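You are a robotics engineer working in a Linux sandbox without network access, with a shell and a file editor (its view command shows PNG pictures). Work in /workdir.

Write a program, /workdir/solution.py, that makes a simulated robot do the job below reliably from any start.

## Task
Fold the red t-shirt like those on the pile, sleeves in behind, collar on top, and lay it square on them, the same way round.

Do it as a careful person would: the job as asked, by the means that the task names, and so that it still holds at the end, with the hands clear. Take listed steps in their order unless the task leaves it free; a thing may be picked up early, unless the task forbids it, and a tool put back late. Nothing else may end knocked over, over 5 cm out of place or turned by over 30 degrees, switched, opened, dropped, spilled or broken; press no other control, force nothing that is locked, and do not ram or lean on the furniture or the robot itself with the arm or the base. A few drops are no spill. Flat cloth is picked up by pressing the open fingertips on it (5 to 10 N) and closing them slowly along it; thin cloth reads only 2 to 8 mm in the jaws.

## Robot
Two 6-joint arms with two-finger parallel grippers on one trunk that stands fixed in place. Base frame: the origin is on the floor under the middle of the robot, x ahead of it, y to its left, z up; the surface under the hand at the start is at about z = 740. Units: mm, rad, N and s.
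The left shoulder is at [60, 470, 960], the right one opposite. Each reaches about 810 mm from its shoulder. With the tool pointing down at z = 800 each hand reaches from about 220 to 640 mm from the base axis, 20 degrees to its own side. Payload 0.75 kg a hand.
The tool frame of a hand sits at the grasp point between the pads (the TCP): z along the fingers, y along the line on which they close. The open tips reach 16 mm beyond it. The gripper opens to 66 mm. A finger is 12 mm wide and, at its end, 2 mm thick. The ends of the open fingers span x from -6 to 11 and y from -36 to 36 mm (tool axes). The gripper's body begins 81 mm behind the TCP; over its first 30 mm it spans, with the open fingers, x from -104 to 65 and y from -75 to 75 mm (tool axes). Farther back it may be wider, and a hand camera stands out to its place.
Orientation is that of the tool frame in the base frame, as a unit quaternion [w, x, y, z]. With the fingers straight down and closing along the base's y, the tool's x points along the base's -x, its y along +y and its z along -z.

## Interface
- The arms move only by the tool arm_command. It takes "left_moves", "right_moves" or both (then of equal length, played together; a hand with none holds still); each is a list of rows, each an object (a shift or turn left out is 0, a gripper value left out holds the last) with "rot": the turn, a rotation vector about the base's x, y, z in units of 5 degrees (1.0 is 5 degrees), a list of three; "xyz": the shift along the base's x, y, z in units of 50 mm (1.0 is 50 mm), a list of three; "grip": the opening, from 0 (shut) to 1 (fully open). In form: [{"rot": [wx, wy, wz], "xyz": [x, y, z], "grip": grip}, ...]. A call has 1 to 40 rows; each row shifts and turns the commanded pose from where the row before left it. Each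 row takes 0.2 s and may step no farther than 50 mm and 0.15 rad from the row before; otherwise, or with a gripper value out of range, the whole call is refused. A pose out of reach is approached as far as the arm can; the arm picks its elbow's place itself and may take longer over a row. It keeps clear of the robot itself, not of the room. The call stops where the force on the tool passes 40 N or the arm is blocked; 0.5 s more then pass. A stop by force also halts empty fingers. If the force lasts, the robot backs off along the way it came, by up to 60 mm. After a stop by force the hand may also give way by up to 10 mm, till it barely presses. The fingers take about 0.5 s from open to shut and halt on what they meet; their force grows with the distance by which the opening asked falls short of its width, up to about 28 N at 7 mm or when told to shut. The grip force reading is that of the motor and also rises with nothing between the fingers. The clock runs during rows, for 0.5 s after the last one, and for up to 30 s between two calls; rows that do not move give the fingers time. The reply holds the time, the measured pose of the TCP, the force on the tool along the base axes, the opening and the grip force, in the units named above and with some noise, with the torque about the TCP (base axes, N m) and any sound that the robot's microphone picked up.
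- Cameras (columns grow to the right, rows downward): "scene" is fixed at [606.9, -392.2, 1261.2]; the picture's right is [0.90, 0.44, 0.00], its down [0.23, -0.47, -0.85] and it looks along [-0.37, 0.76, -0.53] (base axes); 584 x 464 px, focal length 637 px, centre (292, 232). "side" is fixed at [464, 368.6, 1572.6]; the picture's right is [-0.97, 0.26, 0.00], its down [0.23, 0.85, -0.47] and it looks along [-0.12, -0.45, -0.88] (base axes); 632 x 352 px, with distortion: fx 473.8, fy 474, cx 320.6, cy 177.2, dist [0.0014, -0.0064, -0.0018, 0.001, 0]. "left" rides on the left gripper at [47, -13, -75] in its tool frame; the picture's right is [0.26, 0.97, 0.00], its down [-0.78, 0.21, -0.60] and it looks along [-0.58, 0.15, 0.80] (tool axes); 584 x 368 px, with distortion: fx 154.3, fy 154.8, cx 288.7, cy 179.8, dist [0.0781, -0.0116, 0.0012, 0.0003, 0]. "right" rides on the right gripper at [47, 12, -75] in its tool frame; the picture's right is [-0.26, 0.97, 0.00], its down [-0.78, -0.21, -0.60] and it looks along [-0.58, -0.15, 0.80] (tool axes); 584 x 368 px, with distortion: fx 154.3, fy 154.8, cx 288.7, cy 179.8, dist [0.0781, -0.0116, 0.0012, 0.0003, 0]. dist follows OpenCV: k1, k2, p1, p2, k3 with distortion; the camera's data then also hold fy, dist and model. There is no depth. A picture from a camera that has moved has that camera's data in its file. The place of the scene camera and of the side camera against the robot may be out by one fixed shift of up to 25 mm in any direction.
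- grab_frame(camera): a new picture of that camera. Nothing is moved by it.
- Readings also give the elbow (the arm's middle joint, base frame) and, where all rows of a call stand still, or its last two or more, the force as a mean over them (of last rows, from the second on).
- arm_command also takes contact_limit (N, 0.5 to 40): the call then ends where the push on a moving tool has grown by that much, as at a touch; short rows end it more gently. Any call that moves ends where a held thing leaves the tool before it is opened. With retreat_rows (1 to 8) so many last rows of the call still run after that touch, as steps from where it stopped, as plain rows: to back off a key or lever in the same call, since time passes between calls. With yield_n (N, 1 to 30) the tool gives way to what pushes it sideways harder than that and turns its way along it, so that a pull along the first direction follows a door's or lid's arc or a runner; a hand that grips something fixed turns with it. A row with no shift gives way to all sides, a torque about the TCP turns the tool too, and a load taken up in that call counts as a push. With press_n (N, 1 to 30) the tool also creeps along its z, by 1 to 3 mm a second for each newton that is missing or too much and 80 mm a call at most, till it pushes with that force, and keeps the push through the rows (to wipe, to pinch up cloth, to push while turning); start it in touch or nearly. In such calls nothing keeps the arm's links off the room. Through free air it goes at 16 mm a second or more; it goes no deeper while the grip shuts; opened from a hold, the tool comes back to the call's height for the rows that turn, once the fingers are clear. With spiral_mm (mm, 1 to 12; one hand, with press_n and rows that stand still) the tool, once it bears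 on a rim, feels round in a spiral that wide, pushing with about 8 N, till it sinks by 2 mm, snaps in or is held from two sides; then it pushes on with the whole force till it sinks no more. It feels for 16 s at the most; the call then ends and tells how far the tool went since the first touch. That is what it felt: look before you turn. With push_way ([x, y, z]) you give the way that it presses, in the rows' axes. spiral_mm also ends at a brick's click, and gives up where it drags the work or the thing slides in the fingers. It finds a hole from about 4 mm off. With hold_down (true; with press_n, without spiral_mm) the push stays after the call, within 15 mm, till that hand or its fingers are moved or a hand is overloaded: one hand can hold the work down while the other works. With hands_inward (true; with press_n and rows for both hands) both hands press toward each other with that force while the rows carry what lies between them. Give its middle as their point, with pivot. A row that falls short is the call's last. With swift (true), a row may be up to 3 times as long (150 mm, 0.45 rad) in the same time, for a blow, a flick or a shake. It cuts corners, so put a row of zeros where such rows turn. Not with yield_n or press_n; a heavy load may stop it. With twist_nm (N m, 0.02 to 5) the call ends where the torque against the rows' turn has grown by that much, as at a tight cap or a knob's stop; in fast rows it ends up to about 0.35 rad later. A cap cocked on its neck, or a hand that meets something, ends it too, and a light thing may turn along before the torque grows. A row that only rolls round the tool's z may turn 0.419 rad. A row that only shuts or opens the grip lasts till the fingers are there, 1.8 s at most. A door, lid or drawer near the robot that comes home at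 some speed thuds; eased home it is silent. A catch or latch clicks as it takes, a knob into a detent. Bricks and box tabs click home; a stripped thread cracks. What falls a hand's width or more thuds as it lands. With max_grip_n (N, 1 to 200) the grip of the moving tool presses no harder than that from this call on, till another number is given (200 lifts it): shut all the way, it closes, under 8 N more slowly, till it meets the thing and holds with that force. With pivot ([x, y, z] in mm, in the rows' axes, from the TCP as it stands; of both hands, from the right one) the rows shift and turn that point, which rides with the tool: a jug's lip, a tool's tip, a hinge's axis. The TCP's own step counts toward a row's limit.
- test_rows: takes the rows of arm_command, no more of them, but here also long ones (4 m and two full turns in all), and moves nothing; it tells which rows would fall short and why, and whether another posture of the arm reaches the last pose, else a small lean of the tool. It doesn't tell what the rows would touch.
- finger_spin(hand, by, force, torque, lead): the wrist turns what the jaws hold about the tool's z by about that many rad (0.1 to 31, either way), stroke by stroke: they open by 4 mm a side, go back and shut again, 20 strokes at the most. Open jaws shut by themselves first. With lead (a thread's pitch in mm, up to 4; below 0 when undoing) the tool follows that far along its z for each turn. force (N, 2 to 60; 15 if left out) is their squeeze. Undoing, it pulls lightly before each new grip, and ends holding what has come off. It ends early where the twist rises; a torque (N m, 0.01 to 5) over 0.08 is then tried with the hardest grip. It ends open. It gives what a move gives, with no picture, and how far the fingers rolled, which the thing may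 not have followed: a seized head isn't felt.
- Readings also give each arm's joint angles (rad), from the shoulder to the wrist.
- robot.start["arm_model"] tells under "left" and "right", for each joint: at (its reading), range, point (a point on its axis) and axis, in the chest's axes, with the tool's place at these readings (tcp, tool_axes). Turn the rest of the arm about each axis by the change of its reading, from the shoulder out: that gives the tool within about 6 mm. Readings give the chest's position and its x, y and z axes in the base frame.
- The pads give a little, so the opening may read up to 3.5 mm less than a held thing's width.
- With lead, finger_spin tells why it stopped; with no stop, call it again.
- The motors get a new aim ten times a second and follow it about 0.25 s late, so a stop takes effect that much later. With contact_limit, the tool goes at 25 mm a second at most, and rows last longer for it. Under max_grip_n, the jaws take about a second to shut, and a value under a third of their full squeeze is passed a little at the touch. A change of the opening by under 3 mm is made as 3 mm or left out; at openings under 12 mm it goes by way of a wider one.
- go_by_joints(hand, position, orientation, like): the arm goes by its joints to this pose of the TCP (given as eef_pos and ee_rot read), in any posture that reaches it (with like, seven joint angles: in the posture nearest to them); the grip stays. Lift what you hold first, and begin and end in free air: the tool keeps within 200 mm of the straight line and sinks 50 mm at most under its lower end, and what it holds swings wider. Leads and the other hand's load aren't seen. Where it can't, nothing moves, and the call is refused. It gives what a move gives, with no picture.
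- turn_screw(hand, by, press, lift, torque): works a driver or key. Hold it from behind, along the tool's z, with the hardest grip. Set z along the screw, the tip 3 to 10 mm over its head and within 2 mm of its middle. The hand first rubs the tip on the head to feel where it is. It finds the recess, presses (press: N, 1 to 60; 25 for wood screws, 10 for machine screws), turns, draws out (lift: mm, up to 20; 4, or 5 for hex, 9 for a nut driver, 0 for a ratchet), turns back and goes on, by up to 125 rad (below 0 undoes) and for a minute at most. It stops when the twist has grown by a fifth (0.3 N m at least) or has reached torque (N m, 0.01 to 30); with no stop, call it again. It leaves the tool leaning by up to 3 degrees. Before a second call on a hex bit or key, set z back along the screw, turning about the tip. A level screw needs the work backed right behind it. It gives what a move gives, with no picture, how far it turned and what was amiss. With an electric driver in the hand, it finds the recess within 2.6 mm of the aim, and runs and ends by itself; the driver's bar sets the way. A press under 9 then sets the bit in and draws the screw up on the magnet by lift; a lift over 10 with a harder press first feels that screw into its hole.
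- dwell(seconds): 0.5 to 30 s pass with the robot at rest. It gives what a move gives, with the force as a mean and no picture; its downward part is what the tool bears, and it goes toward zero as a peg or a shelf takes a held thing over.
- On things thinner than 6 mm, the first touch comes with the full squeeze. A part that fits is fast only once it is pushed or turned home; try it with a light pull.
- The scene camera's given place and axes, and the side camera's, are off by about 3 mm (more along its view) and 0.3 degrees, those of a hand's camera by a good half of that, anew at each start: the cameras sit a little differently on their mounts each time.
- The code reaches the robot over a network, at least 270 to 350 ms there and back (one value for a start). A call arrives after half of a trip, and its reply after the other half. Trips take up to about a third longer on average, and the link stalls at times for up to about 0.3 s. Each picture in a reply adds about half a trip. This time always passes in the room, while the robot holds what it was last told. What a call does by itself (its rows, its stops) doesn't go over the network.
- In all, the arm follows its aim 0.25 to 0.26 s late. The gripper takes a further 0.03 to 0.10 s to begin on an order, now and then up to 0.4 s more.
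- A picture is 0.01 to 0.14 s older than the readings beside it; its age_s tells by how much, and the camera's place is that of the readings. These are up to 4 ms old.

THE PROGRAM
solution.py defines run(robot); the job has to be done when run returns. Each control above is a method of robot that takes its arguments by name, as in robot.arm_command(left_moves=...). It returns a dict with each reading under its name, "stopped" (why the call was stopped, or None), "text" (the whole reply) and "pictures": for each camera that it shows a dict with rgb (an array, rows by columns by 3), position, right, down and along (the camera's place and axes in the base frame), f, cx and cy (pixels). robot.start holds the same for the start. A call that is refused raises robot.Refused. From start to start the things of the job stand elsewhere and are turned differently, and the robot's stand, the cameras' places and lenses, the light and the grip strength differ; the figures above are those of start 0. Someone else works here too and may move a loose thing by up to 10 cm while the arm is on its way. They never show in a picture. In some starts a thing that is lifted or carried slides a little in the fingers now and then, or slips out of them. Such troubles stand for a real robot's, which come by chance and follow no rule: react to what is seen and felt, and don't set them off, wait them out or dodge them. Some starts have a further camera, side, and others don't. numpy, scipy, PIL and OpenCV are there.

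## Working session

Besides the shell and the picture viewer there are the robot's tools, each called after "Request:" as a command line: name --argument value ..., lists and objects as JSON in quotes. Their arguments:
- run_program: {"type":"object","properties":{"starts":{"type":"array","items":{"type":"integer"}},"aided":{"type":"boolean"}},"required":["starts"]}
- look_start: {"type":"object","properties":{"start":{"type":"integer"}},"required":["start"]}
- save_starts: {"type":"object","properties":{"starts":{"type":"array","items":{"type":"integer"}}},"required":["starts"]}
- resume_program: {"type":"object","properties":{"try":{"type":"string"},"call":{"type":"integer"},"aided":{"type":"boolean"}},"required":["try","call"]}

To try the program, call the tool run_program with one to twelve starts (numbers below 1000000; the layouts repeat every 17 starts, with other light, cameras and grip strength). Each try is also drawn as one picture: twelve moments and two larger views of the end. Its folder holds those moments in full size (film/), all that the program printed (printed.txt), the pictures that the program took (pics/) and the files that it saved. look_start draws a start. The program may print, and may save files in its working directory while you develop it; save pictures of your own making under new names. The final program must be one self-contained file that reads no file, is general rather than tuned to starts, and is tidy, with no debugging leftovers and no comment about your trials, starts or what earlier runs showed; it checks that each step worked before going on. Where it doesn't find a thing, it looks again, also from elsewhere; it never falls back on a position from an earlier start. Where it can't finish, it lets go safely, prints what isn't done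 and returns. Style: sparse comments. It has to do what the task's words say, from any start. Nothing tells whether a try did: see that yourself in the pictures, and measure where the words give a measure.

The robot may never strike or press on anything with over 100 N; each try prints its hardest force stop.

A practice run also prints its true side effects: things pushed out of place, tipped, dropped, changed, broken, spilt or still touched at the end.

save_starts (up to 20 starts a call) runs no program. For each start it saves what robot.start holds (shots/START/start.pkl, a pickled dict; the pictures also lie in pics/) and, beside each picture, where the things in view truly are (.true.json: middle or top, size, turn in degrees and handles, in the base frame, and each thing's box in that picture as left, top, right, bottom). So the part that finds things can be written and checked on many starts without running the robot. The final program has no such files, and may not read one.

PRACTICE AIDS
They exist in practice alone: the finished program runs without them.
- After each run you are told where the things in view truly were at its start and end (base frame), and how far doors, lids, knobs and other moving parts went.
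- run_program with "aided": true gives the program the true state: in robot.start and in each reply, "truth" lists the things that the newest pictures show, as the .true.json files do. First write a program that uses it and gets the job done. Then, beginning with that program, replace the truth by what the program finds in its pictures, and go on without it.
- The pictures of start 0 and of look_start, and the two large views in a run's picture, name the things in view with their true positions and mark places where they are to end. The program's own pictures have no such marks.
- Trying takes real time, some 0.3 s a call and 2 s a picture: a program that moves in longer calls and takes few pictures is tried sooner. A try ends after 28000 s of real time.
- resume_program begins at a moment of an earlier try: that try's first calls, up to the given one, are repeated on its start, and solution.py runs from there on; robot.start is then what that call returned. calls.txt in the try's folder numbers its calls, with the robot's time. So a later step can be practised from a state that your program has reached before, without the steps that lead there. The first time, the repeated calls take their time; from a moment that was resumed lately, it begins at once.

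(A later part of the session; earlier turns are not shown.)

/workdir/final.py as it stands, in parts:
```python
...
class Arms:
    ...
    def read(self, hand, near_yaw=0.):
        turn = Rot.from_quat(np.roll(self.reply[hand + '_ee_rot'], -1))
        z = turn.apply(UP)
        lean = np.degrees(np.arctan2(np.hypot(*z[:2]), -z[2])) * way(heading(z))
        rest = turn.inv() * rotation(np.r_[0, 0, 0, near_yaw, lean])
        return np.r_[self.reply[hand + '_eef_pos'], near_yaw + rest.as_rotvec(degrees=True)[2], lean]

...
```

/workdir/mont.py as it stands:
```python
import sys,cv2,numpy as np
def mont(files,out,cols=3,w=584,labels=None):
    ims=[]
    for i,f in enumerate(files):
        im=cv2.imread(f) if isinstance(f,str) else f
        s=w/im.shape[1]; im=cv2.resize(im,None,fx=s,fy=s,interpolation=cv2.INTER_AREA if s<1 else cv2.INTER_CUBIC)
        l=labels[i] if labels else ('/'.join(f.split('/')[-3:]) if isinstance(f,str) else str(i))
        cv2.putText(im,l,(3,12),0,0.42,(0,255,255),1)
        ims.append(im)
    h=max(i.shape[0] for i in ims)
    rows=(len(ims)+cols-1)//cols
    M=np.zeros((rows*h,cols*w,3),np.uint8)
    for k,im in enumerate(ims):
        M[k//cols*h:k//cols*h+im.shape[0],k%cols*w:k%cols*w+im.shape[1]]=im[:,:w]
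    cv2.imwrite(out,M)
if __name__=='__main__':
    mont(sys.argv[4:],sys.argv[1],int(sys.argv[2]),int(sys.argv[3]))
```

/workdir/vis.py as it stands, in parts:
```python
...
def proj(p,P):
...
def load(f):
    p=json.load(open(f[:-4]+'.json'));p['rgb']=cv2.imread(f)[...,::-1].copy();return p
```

View /workdir/v/b.png

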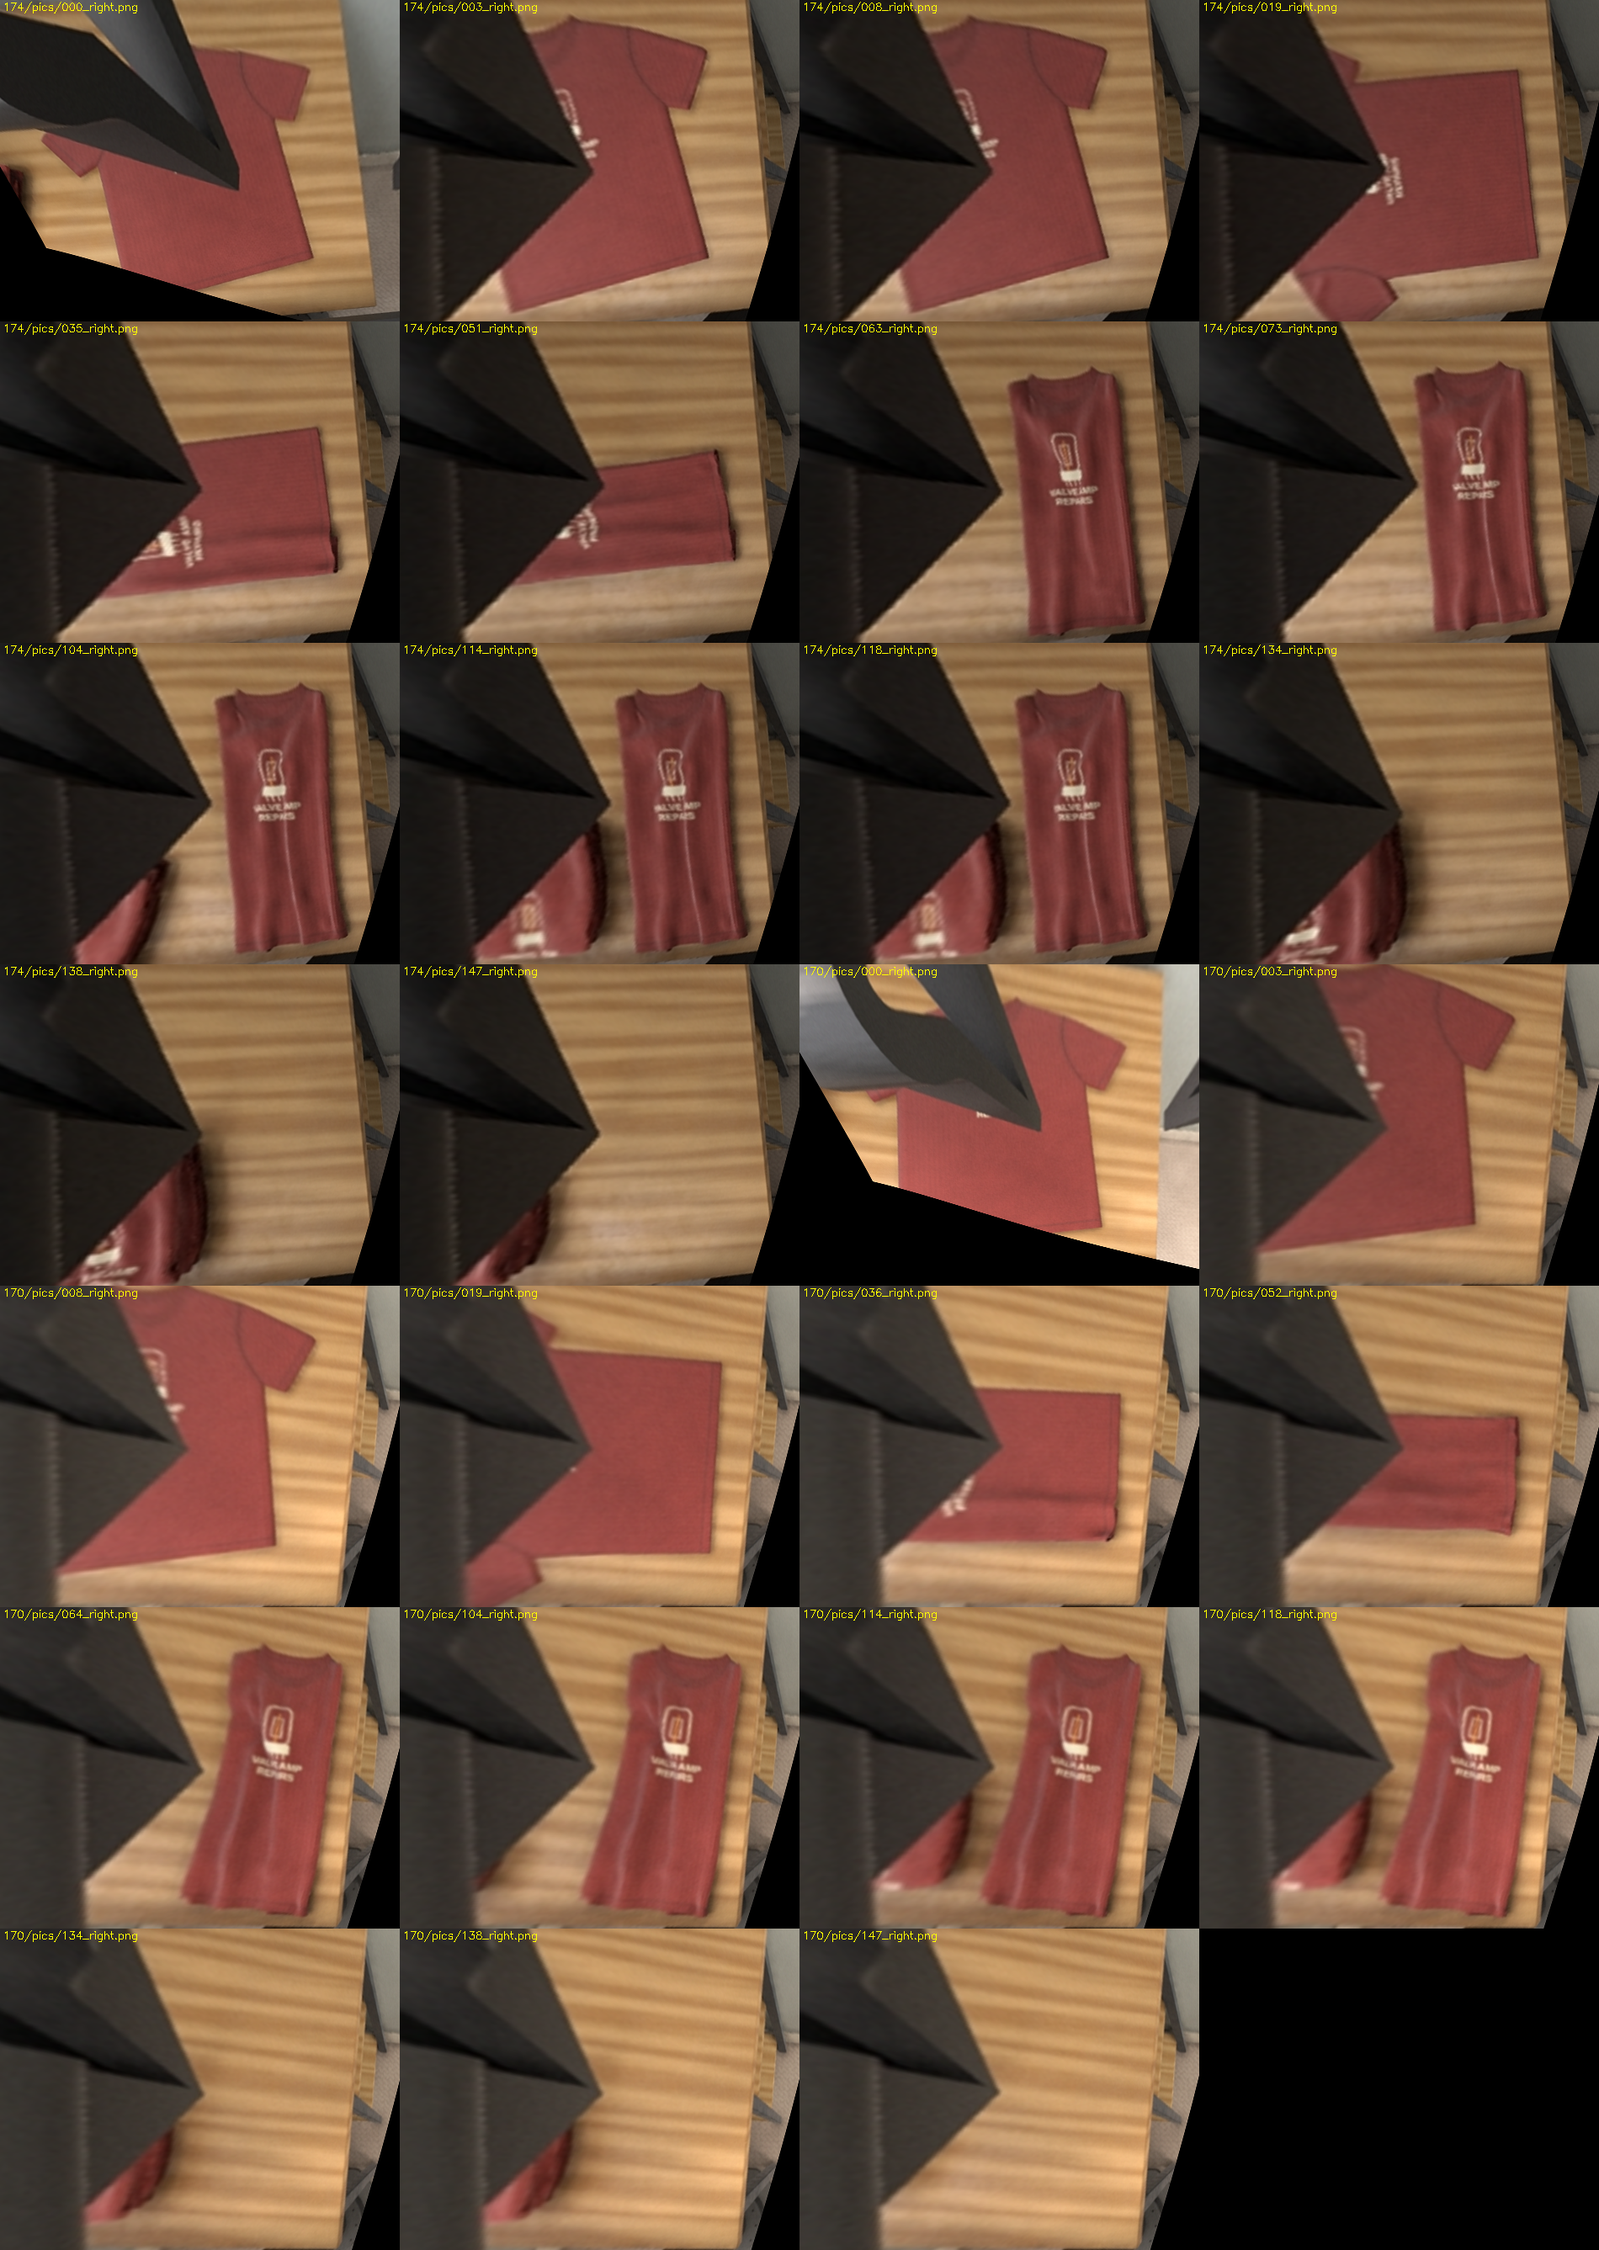

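View /workdir/v/a.png

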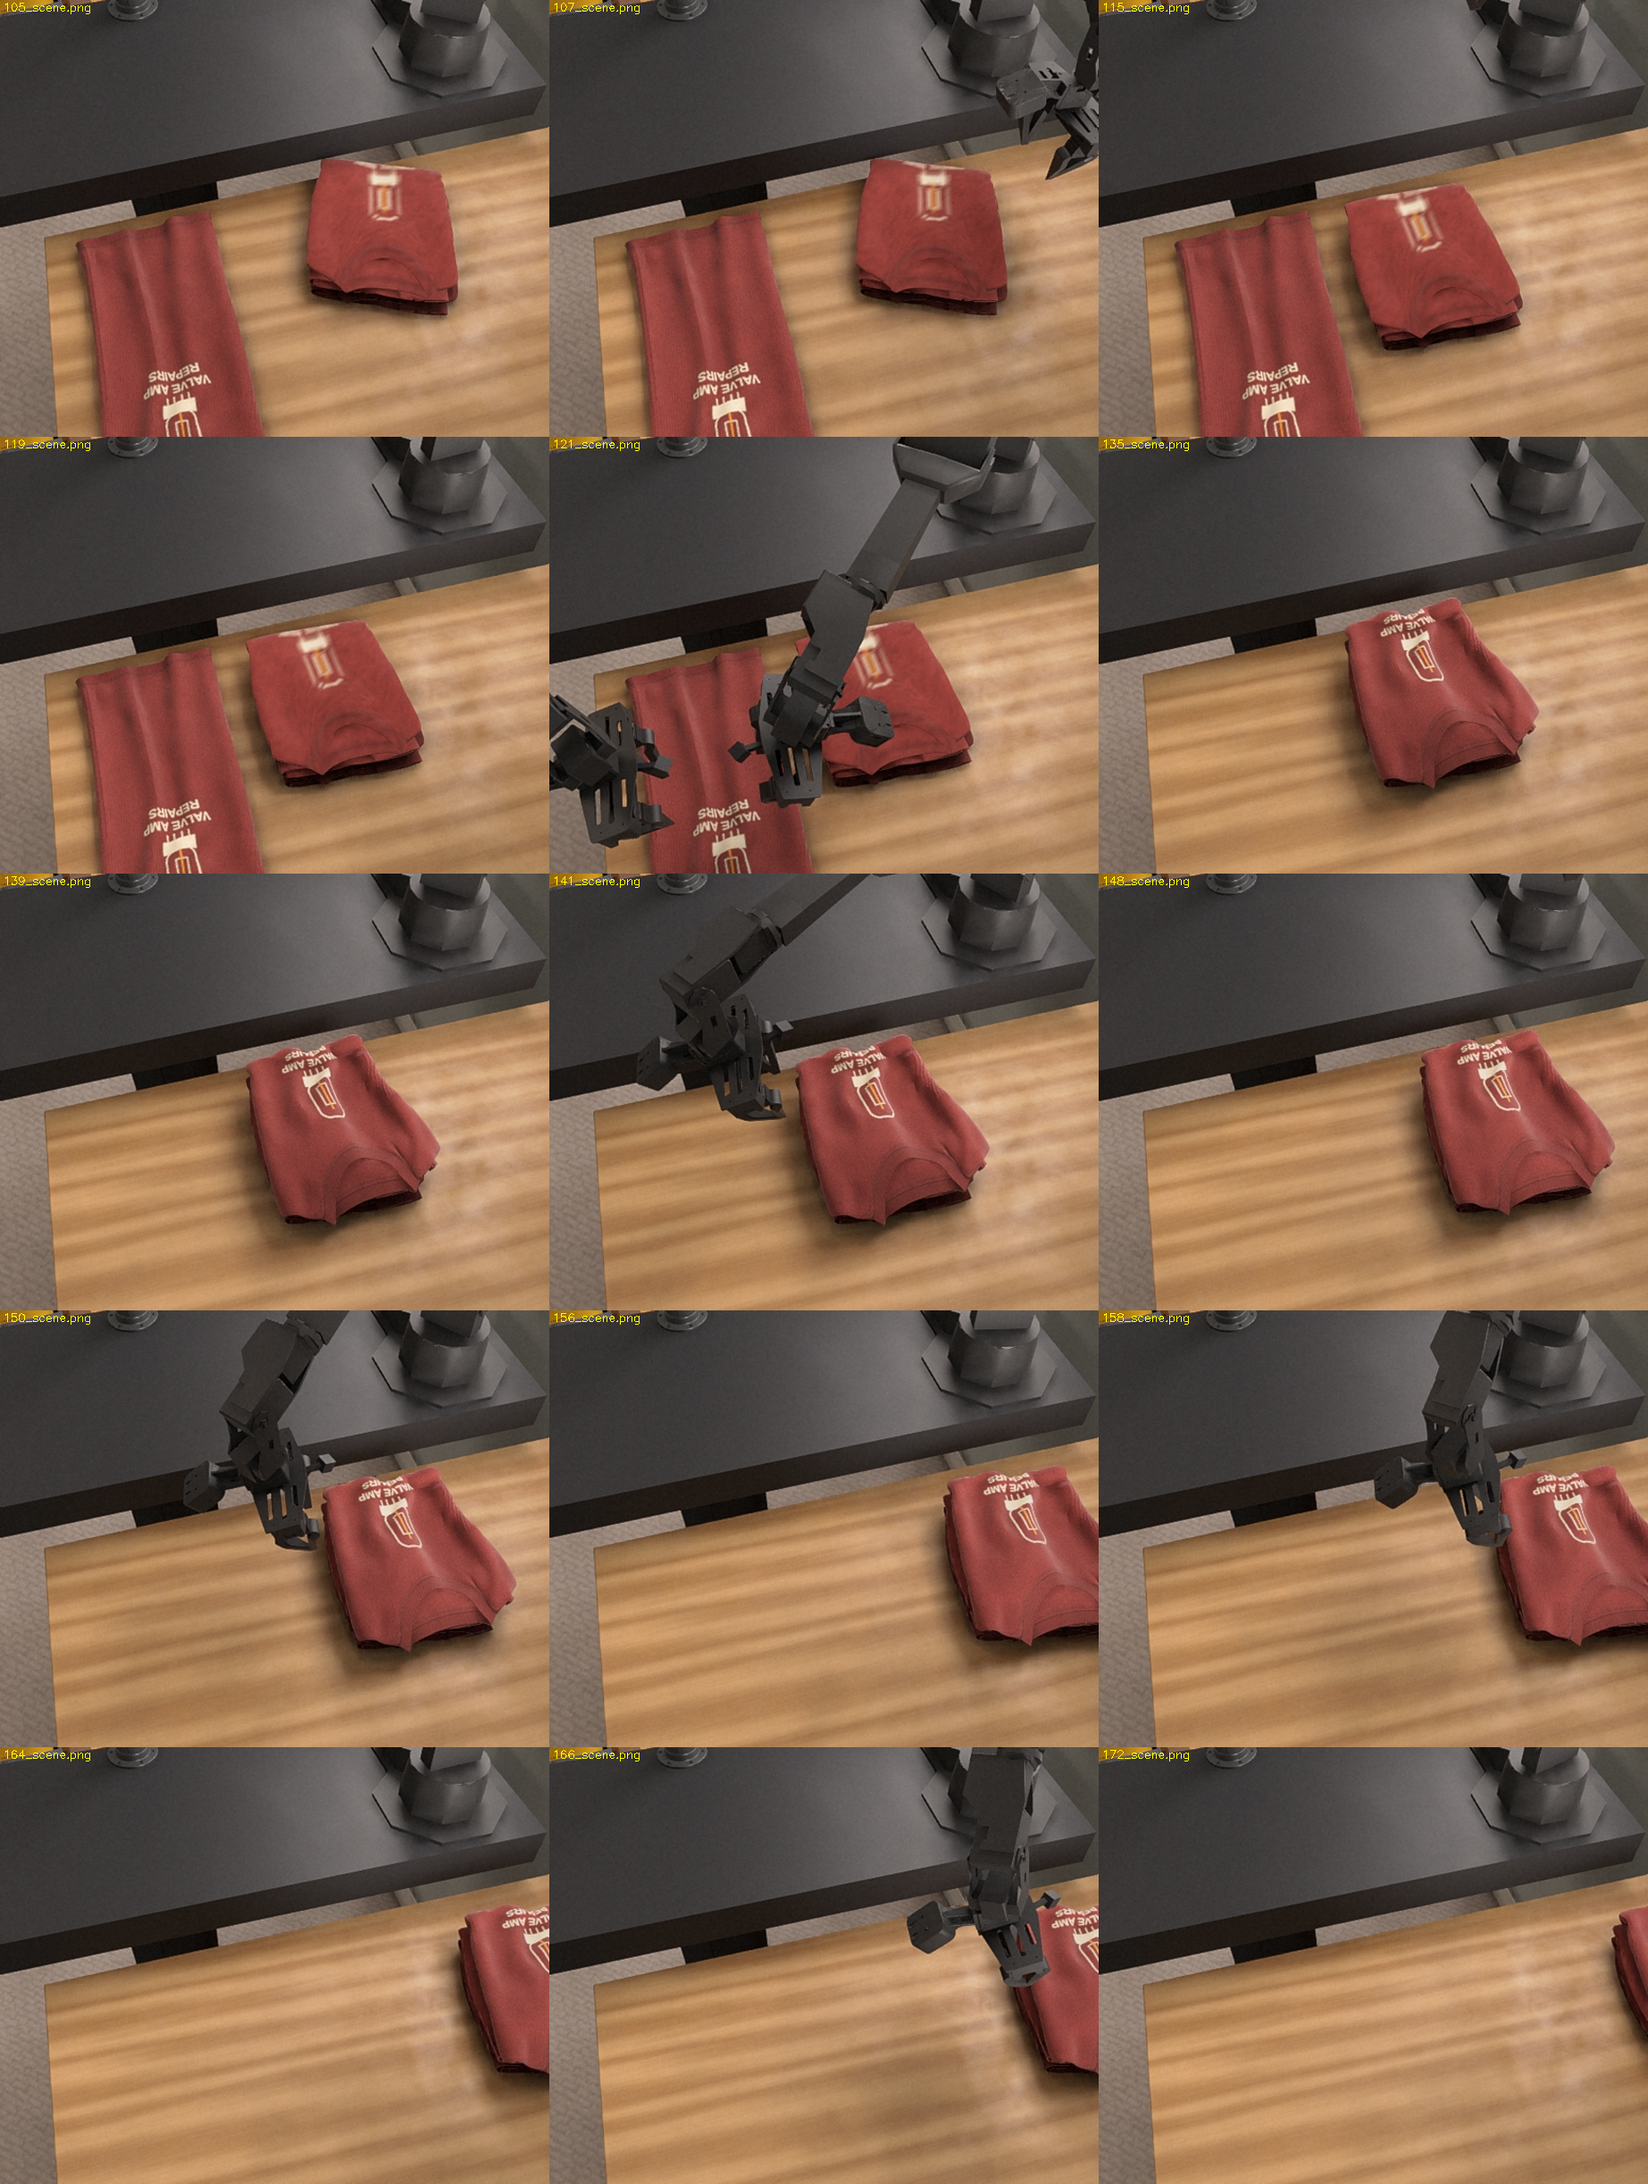

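```bash
cd /workdir && grep -n "^SIDE_FOLDS\|^LAY\|^CUT" sol_028.py sol_019.py old_job_026.py old_job_023.py final.py; python3 oc.py 29 | grep -v end2 | cut -c1-210; python3 oc.py 28 | grep "==\| end " | cut -c1-150
```

```text
final.py:608:SIDE_FOLDS = ((1, 97, 84, 150, 45), (-1, 96, 103, 135, 20))
final.py:610:CUT = 243
final.py:611:LAY = ((156, -3, 263, 25), (118, -3, 221, 25), (34, -3, 187, 22), (-44, -3, 120, 16), (-95, -3, 31, 8))
== 88 
   HOME [413.5 577.5  -1. ] [ 2.5  0.4 -1.2] ERR {'left': array([ 1.7,  0. , -0.4]), 'right': array([-0.7, -0.3,  1.7])}
   f2   hem   30 -47 slv   52 -34 near   85 -109 =194 far   92 -100 =192
   end  hem   66 -26 slv   33   0 near  104  -92 =196 far  114 -114 =228 | u near -100 -109 far 108 112 hem 115 111 neck 122,-5 top 79 zmin 46 pile [ -57. -389.    0.]y 6.75
== 90 
   HOME [495.3 557.5  18.9] [-13.3   3.4  -5.2] ERR {'left': array([2.3, 0.1, 1. ]), 'right': array([ 0.1, -0.9,  3.7])}
   f2   hem   40 -32 slv   56 -39 near  100  -99 =199 far   96  -97 =193
   end  hem   49 -23 slv   32   4 near   95  -92 =187 far  114 -104 =218 | u near -118 -107 far 108 121 hem 97 96 neck 124,15 top 78 zmin 43 pile [0. 0. 0.]y 0.0
== 92 
   HOME [455.3 576.4  -2.9] [ 5.  -5.2 -2.3] ERR {'left': array([-0.2, -0.7,  0.8]), 'right': array([-2.4,  0.1,  0.8])}
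   f2   hem   34 -34 slv   48 -43 near  100 -102 =202 far   89  -93 =182
   end  hem   72  -2 slv   44 -15 near   97  -92 =189 far  122 -111 =233 | u near -103 -101 far 97 115 hem 106 105 neck 124,-4 top 87 zmin 46 pile [-106. -396.    5.]y 1.0
== 95 
   HOME [412.3 539.8  -0.4] [12.2  3.4 -1.1] ERR {'left': array([-0.8,  1.4,  3.4]), 'right': array([-2. , -1.7,  4.2])}
   f2   hem   30 -46 slv   45 -40 near   93 -112 =205 far   91  -98 =189
   end  hem   56  -4 slv   40 -12 near   96  -90 =186 far  102 -103 =205 | u near -114 -110 far 107 113 hem 110 99 neck 120,9 top 81 zmin 52 pile [ -69. -357.   -1.]y 15.75
== 96 
   HOME [417.8 551.7   8.7] [ 3.4  8.  -3.3] ERR {'left': array([-2.7,  0.2,  2. ]), 'right': array([-2.7, -0.4,  0.2])}
   f2   hem   27 -48 slv   41 -64 near   94 -110 =204 far   86  -98 =184
   end  hem   61 -11 slv   30   5 near   96 -106 =202 far  120 -110 =230 | u near -111 -105 far 94 109 hem 107 109 neck 121,-10 top 84 zmin 46 pile [ -74. -370.   -9.]y 0.0
== 99 
   HOME [498.1 588.6  -0.2] [5.  1.4 4.3] ERR {'left': array([-1. ,  0. , -0.4]), 'right': array([-0.8,  0.9,  3.5])}
   f2   hem   18 -45 slv   40 -63 near   87 -110 =197 far   94  -97 =191
   end  hem   29 -15 slv   35  -2 near   88  -89 =177 far  110 -110 =220 | u near -112 -100 far 108 118 hem 95 114 neck 124,10 top 80 zmin 39 pile [-148. -411.    0.]y 12.25
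== 100 
   HOME [446.  547.3   7.9] [ 8.1  8.4 -6.2] ERR {'left': array([ 1.8,  1.3, -0.3]), 'right': array([-2.4, -2. ,  2. ])}
   f2   hem   46 -33 slv   49 -55 near  105  -99 =204 far   89 -103 =192
   end  hem   70 -21 slv   37  -5 near   95  -93 =188 far   99 -109 =208 | u near -111 -111 far 103 112 hem 115 108 neck 117,10 top 80 zmin 48 pile [ -88. -361.   -9.]y 13.25
== 108 
   HOME [405.1 541.   17.5] [11.1 12.4 -5.1] ERR {'left': array([2.8, 1. , 3.2]), 'right': array([ 0.8,  0.3, -4.2])}
   f2   hem   33 -53 slv   52 -50 near   95 -110 =205 far  101 -102 =203
   end  hem   86 -24 slv   37   6 near   87 -100 =187 far  118 -104 =222 | u near -111 -108 far 99 119 hem 108 93 neck 124,8 top 82 zmin 42 pile [ -49. -353.  -15.]y 9.25
== 110 
   HOME [398.5 551.   -0.6] [10.  -6.1  0.8] ERR {'left': array([-2.3, -0.3,  0.7]), 'right': array([ 0.9, -0. , -2.8])}
   f2   hem   37 -41 slv   48 -33 near   94 -106 =200 far  100 -102 =202
   end  hem   54 -27 slv    5  22 near   97  -88 =185 far  114 -120 =234 | u near -110 -111 far 99 110 hem 108 92 neck 122,-4 top 78 zmin 37 pile [ -56. -376.   -2.]y 3.5
== 114 
   HOME [534.4 558.5   7.1] [ 1.8 13.   1.2] ERR {'left': array([2.6, 2.2, 1.5]), 'right': array([-5. , -0. ,  0.3])}
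   f2   hem   36 -41 slv   52 -62 near  102 -107 =209 far   96  -95 =191
   end  hem   58 -14 slv   48 -10 near   98  -99 =197 far  117  -94 =211 | u near -108 -96 far 96 116 hem 119 118 neck 120,9 top 83 zmin 43 pile [-182. -371.   -7.]y 14.5
== 123 
   HOME [416.7 568.2  -4.9] [ 3.3  3.8 -2.9] ERR {'left': array([0.3, 3.2, 3. ]), 'right': array([ 2.4, -1.1,  4.9])}
   f2   hem   35 -48 slv   42 -59 near   99 -115 =214 far   81 -108 =189
   end  hem   50  -2 slv   28 -11 near   90  -93 =183 far  104 -122 =226 | u near -112 -114 far 92 102 hem 115 85 neck 111,-2 top 81 zmin 40 pile [ -72. -380.    2.]y 0.0
== 136 
   HOME [461.9 548.8  16. ] [ 1.9  9.5 -2.2] ERR {'left': array([-0. , -2.3, -5.5]), 'right': array([ 5.6,  1. , -4.1])}
   f2   hem   32 -51 slv   54 -34 near   95 -117 =212 far  105  -84 =189
   end  hem   62 -19 slv   23  25 near   85  -88 =173 far  114  -84 =198 | u near -121 -105 far 99 128 hem 91 99 neck 127,28 top 86 zmin 38 pile [-101. -369.  -15.]y 0.0
== 86 
   end  hem   52 -37 slv   34 -27 near   91  -93 =184 far  113  -96 =209 | u near -120 -108 far 104 116 hem 97 84 neck 121,0 top 77 zmin 43 pile [ -43
== 87 
   end  hem   40 -36 slv    4  -4 near   98  -95 =193 far  105 -107 =212 | u near -112 -114 far 109 115 hem 101 98 neck 123,-5 top 78 zmin 41 pile [ -
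== 89 
   end  hem   85 -33 slv   36  16 near   88 -100 =188 far  113 -107 =220 | u near -110 -122 far 98 122 hem 90 86 neck 124,-6 top 90 zmin 43 pile [ -58
== 91 
   end  hem   55 -20 slv   29  25 near   97  -89 =186 far  118 -109 =227 | u near -121 -113 far 89 113 hem 83 96 neck 122,-4 top 79 zmin 38 pile [0. 0
== 93 
   end  hem   51 -17 slv   31  27 near   96  -93 =189 far   98 -126 =224 | u near -117 -117 far 111 110 hem 74 105 neck 123,-40 top 82 zmin 37 pile [ 
== 94 
   end  hem   64 -18 slv   62   7 near  106  -79 =185 far  109 -108 =217 | u near -116 -114 far 102 110 hem 97 115 neck 121,-19 top 77 zmin 43 pile [ 
== 97 
   end  hem   85 -62 slv   34  23 near   97  -98 =195 far  103 -105 =208 | u near -100 -105 far 124 126 hem 133 131 neck 127,-1 top 82 zmin 40 pile [-
== 98 
   end  hem   61   3 slv   19   9 near   97  -97 =194 far  114  -90 =204 | u near -118 -103 far 102 123 hem 88 87 neck 122,5 top 83 zmin 42 pile [-128
== 101 
   end  hem   75 -31 slv   23   7 near  109  -89 =198 far  117 -103 =220 | u near -115 -111 far 102 118 hem 102 109 neck 119,-3 top 75 zmin 44 pile [-
== 102 
   end  hem   54 -34 slv   30  -5 near   91  -88 =179 far  106 -104 =210 | u near -114 -113 far 116 128 hem 83 95 neck 130,5 top 90 zmin 40 pile [ -97
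== 106 
   end  hem   41 -41 slv   11  10 near   88  -84 =172 far  103 -117 =220 | u near -115 -124 far 102 109 hem 105 84 neck 120,3 top 81 zmin 37 pile [ -5
== 119 
   end  hem   35  -4 slv   12   8 near   99  -91 =190 far  115 -111 =226 | u near -116 -112 far 108 110 hem 66 69 neck 122,-27 top 82 zmin 41 pile [ -
```

```bash
cd /workdir && cat > afterlay.py <<'E'
"""crops of the pile in the first pictures after the lay"""
import sys,glob,cv2,numpy as np
from vis import *
from mont import mont
import final as F
ims=[];labs=[]
cam=sys.argv[1]
for d in sys.argv[2:]:
    # the first look after the longest gap in picture numbers that follows the strip
    fs=sorted(glob.glob(d+'/pics/*_left.png'));n=[int(f.split('/')[-1][:3]) for f in fs]
    k=[i for i in range(1,len(n)) if n[i]-n[i-1]>=15 and n[i]>90][-1]
    f=[g for g in sorted(glob.glob(d+f'/pics/*_{cam}.png')) if int(g.split('/')[-1][:3])>=n[k]][0]
    p=load(f)
    u,v=proj(p,np.array([362,182,785.]));dist=np.linalg.norm(np.array([362,182,785.])-p['position'])
    r=int(200*p['f']/dist)
    im=cv2.copyMakeBorder(p['rgb'][...,::-1],600,600,600,600,0)
    u=int(u)+600;v=int(v)+600
    im=im[v-r:v+r,u-r:u+r]
    im=(255*(im/255.)**.75).astype('u1')
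    ims.append(im);labs.append(f.split('start')[1])
mont(ims,'v/a.png',4,470,labs)
E
python3 afterlay.py scene runs/031_start*
```

```text
(no output)
```

View /workdir/v/a.png

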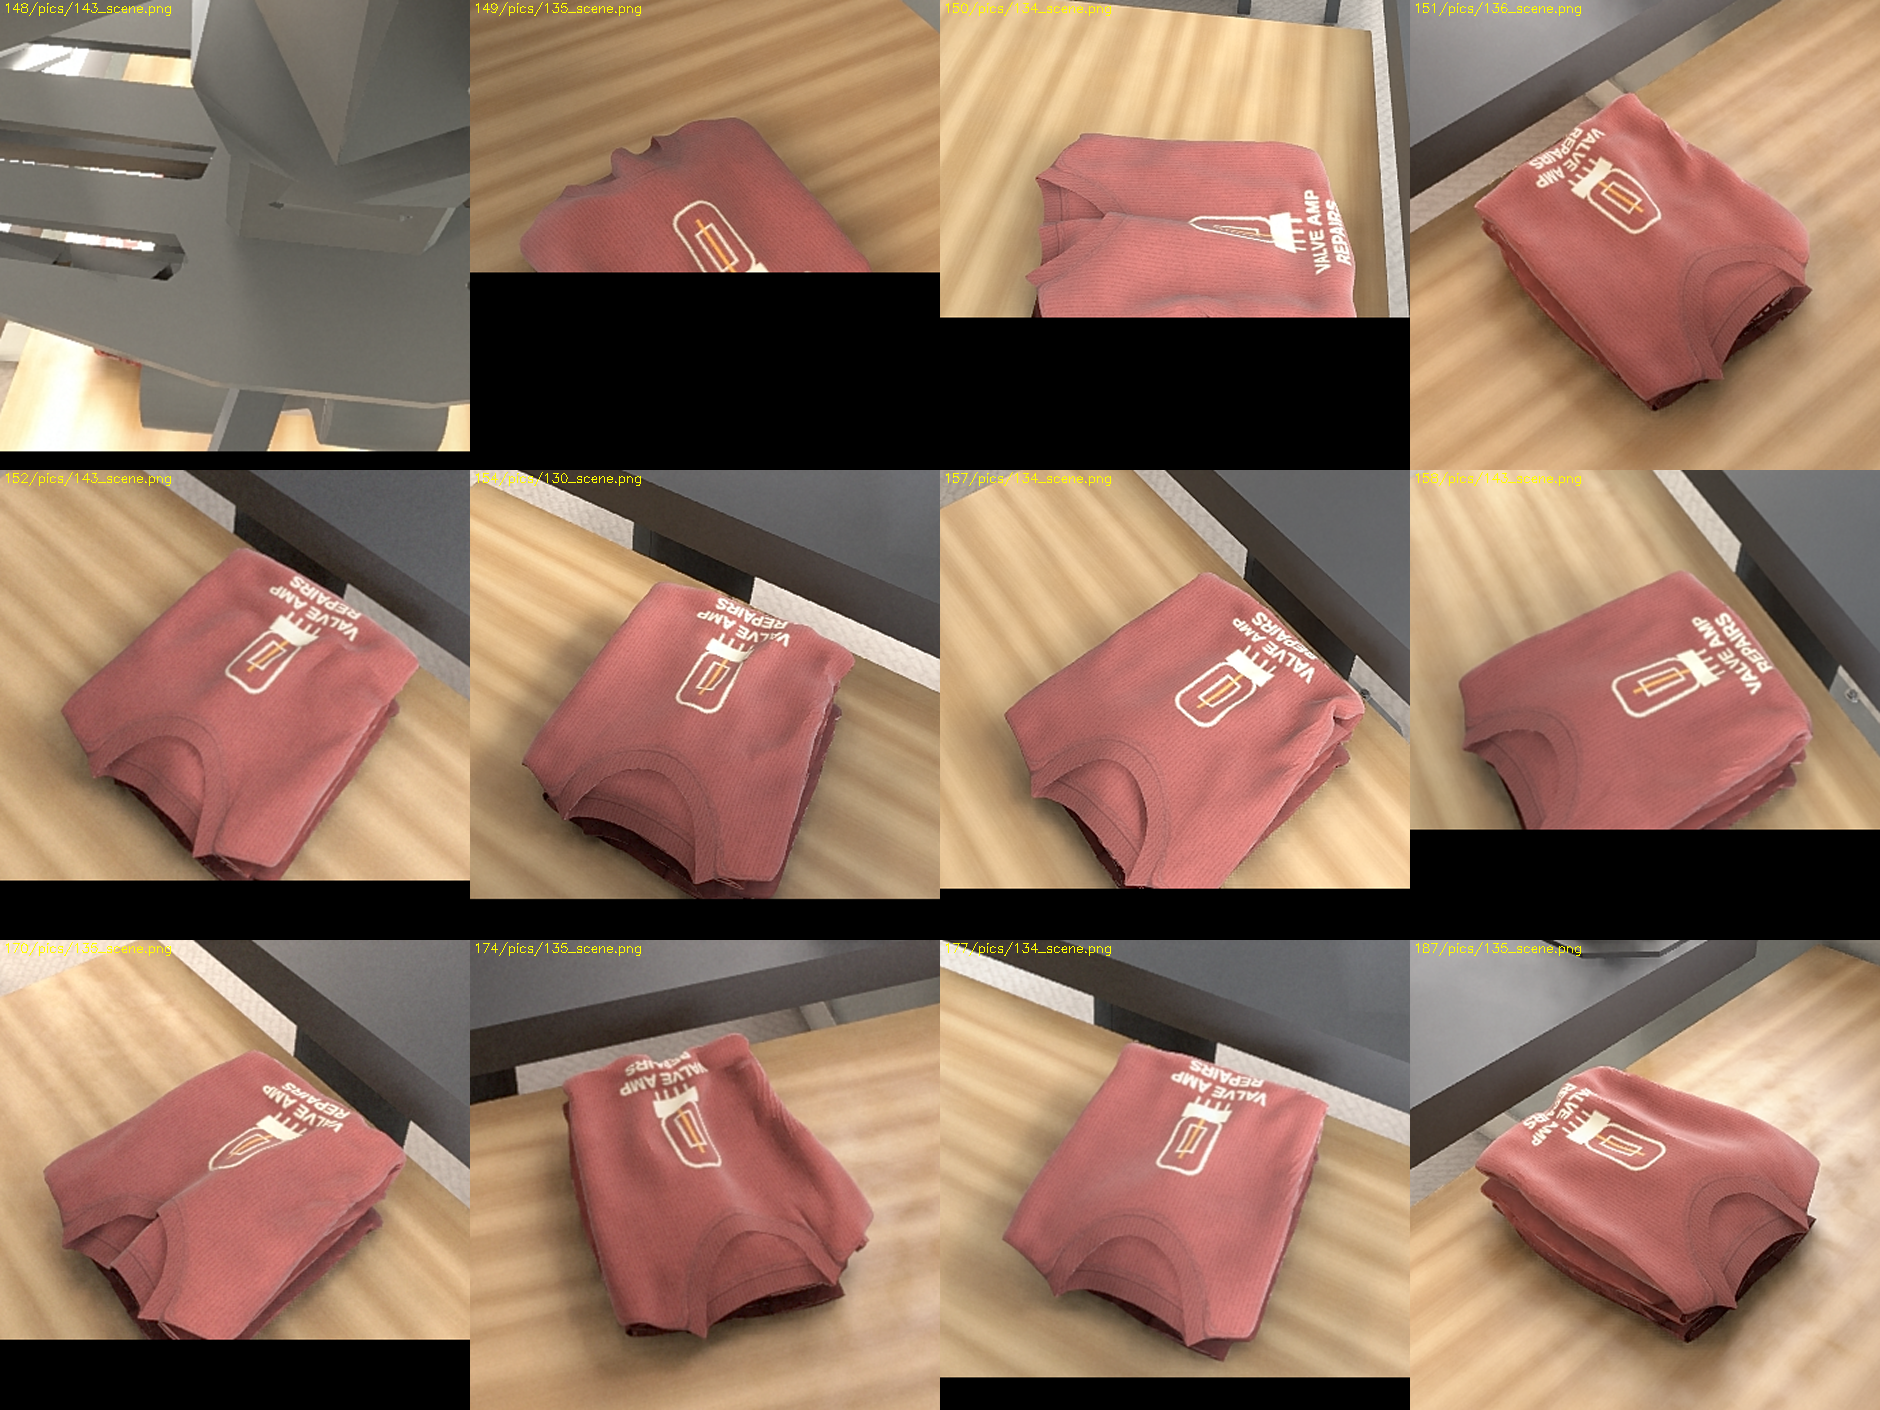

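```bash
cd /workdir && cat > nk.py <<'E'
import sys,glob,numpy as np
for run in sys.argv[1:]:
  for d in sorted(glob.glob(f'runs/{run}_start*'),key=lambda d:int(d.split('start')[1])):
    try:L=open(d+'/log.txt').read().split('\n')
    except: continue
    on=False
    for l in L:
        if 'trace_end' in l: on=True
        if on and "TRUTH {'name': 'red" in l:
            t=eval(l[8:]);s=int(d.split('start')[1]);print(run,s,s%17,'neck z',t['neck'][2],'top',t['top_z'],'slv z',[c[2] for c in t['own_corners'][2:]]);break
E
python3 nk.py 027 028 029; cat wrap_dbg.py | head -120; cat mk.sh var.py; cat res.py | head -40
```

```text
028 86 1 neck z 779.0 top 817.0 slv z [792.0, 795.0]
028 87 2 neck z 777.0 top 818.0 slv z [798.0, 799.0]
028 89 4 neck z 778.0 top 830.0 slv z [807.0, 789.0]
028 91 6 neck z 777.0 top 819.0 slv z [805.0, 790.0]
028 93 8 neck z 779.0 top 822.0 slv z [804.0, 787.0]
028 94 9 neck z 788.0 top 817.0 slv z [799.0, 787.0]
028 97 12 neck z 788.0 top 822.0 slv z [804.0, 792.0]
028 98 13 neck z 779.0 top 823.0 slv z [807.0, 794.0]
028 101 16 neck z 780.0 top 815.0 slv z [802.0, 788.0]
028 102 0 neck z 769.0 top 830.0 slv z [791.0, 788.0]
028 106 4 neck z 781.0 top 821.0 slv z [789.0, 786.0]
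028 119 0 neck z 781.0 top 822.0 slv z [802.0, 784.0]
029 88 3 neck z 780.0 top 819.0 slv z [807.0, 800.0]
029 90 5 neck z 777.0 top 818.0 slv z [795.0, 796.0]
029 92 7 neck z 779.0 top 827.0 slv z [807.0, 800.0]
029 95 10 neck z 787.0 top 821.0 slv z [794.0, 793.0]
029 96 11 neck z 790.0 top 824.0 slv z [803.0, 787.0]
029 99 14 neck z 779.0 top 820.0 slv z [800.0, 799.0]
029 100 15 neck z 789.0 top 820.0 slv z [799.0, 797.0]
029 108 6 neck z 774.0 top 822.0 slv z [791.0, 792.0]
029 110 8 neck z 779.0 top 818.0 slv z [804.0, 787.0]
029 114 12 neck z 797.0 top 823.0 slv z [799.0, 787.0]
029 123 4 neck z 784.0 top 821.0 slv z [806.0, 802.0]
029 136 0 neck z 797.0 top 826.0 slv z [807.0, 795.0]


import time,sys
np.set_printoptions(suppress=True,precision=1,linewidth=220)
def LOG(*a):
    with open('log.txt','a') as f: print(*a,file=f)
T0=time.time();G={};NP=[0]
def after(cls,name):
    def deco(fn):
        old=getattr(cls,name)
        def w(*a,**k):
            r=old(*a,**k);fn(r,*a,**k);return r
        setattr(cls,name,w)
    return deco
@after(Job,'__init__')
def _(r,J,robot):
    G['J']=J;c=np.array(robot.start['pictures']['scene']['position']);v=[x for k,x in VAR.items() if np.abs(c-k).max()<.2];v=v[0] if v else {};globals().update(v);LOG('LAYOUT',v,'cams',list(robot.start['pictures']))
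    G['aided']=bool(robot.start.get('truth'))
@after(View,'__init__')
def _(r,s,c,p,m=None): s.rgb=np.asarray(p['rgb'])[...,::-1].copy()
@after(Arms,'play')
def _(ok,A,paths,**k):
    r=A.reply;f=sys._getframe(2)
    while f.f_code.co_name in('move','play','travel','carry','gather','rise','w'): f=f.f_back
    s=f"  {f.f_code.co_name:12s} t={r['clock']} real={time.time()-T0:.0f} {r.get('stopped') or ''}"
    for h in paths:
        q=A.read(h,A.aim[h][3]);s+=f" | {h[0]} {q[:3]} e{(q-A.aim[h])[:3]} Fz {r[h+'_ft_force'][2]} w {r[h+'_gripper_width']} {r[h+'_finger_force']}"
    x=r.get('text','').split('chest axes')[-1].split('\n',1)[1:]
    LOG(s,*[t.replace('\n',' ')[:300] for t in x if t.strip() and not r.get('stopped')])
def snap():
    R=G['J'].robot
    if not G['aided']: return
    for t in R.grab_frame(camera='side' if 'side' in R.start['pictures'] else 'scene').get('truth') or []:
        LOG('  TRUTH',{k:v for k,v in t.items() if k not in('box','size','tilt','foot_top_z')})
def merged(views,polys,c,z,name,r=300,s=1.):
    if views[0] is None: return
    X,Y=np.meshgrid(np.arange(c[0]+r,c[0]-r,-s),np.arange(c[1]+r,c[1]-r,-s),indexing='ij');P=np.dstack([X,Y]).astype(float);acc=0;w=1e-9
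    for v in views:
        k=v.sample(cv2.erode(cv2.dilate(v.cloth|v.bare,disc(5)),disc(7)),P,z)+1e-4*v.sample(np.ones_like(v.cloth),P,z)
        k=(k*(abs(v.origin[2]-z)/np.linalg.norm(np.dstack([P,0*X+z])-v.origin,axis=2))**12*(1 if v.camera in HANDS else .3))[...,None];acc=acc+k*v.sample(v.rgb,P,z);w=w+k
    im=(acc/w).astype('u1')
    for p in polys: cv2.polylines(im,[np.c_[(c[1]+r-p[:,1])/s,(c[0]+r-p[:,0])/s].astype('i4')],True,(0,255,0))
    cv2.imwrite(f'm{NP[0]:02d}_{name}.png',im);NP[0]+=1
@after(Eyes,'find_shirt')
def _(r,E,views,guess,folds,*a):
    merged(views,[shirt_outline(r[0],folds)],r[0],745,f'f{folds}',300,1.25);LOG('SHIRT','look',folds,r[0],np.round(r[1],2).tolist(),'table',E.table);snap()
@after(Eyes,'find_pile')
def _(r,E,views,guess,shirt):
    out={};R=G['J'].robot
    for c in ('side','scene'):
        if c not in R.start['pictures'] or len(out)==2 or not G['aided']: continue
        for t in R.grab_frame(camera=c).get('truth') or []:
            if t['name'].startswith('folded'): out['top' if t['centre'][2]>762 else 'bot']=[*t['centre'][:2],t['yaw']+90]
    LOG('PILE',r[0],np.round(r[1],2).tolist(),'truth',out,'stray',E.stray(views,r[0]) if shirt is None else '');G['V']=views
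    merged(views[:1],[pile_outline(r[0])],r[0],780,'pile',180,1.)
@after(Eyes,'stray')
def _(r,E,views,pile):
    if sys._getframe(2).f_code.co_name=='check_stack': merged(views[:1],[pile_outline(pile)],pile,805,'end',180,.75);LOG('  trace_end stray',r);snap()
@after(Job,'disturbed')
def _(r,J):
    if r: LOG('DISTURBED')
_shove=Job.shove
def _sh(J,*a): LOG('PUSHED',pushed(J.pile,*a),np.round(a).tolist(),'twist',round(J.twist,1));return _shove(J,*a)
Job.shove=_sh
@after(Job,'return_pile')
def _(r,J):
    if J.home is None: return
    LOG('HOME',J.home,J.pile[:3]-J.home,'ERR',J.arms.error);merged(G['V'][:1],[pile_outline(J.pile)],J.pile,805,'end',180,.75);LOG('  trace_end');snap()
@after(Unfinished,'__init__')
def _(r,e,*a): LOG('NOT DONE',*a)
#!/bin/bash
cat final.py wrap_dbg.py var.py > solution.py
python3 -m py_compile solution.py
VAR={}
PILES={0:(463,547,-72),1:(402,564,-78),2:(375,581,-83),3:(411,574,-89),4:(417,566,-93),5:(503,555,-70),6:(401,537,-71),7:(450,574,-92),8:(398,556,-89),9:(388,559,-89),10:(410,538,-89),11:(417,552,-80),12:(533,557,-81),13:(540,545,-75),14:(491,593,-88),15:(448,546,-80),16:(500,564,-94)}
def bundle(t,B=P(400,40),a=0):
    if not t: return B,a,108
    c=np.array(t['corners'])*[1,1,0];c=c[np.argsort(c@dirv(a))];nk=at(t['neck'],0);ne=c[:2].mean(0)
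    a=heading(nk-ne);B=(nk+ne)/2
    s=np.sort((c-B)@dirv(a+90));return B,a,s[2:].mean()
def outer(tip,z,a,lam,w):
    "left-hand pose whose outer fingertip is at tip"
    R=tool(a,lam,a-90);return at(tip,z)-R.apply([0,w/2+1,16]),R
```

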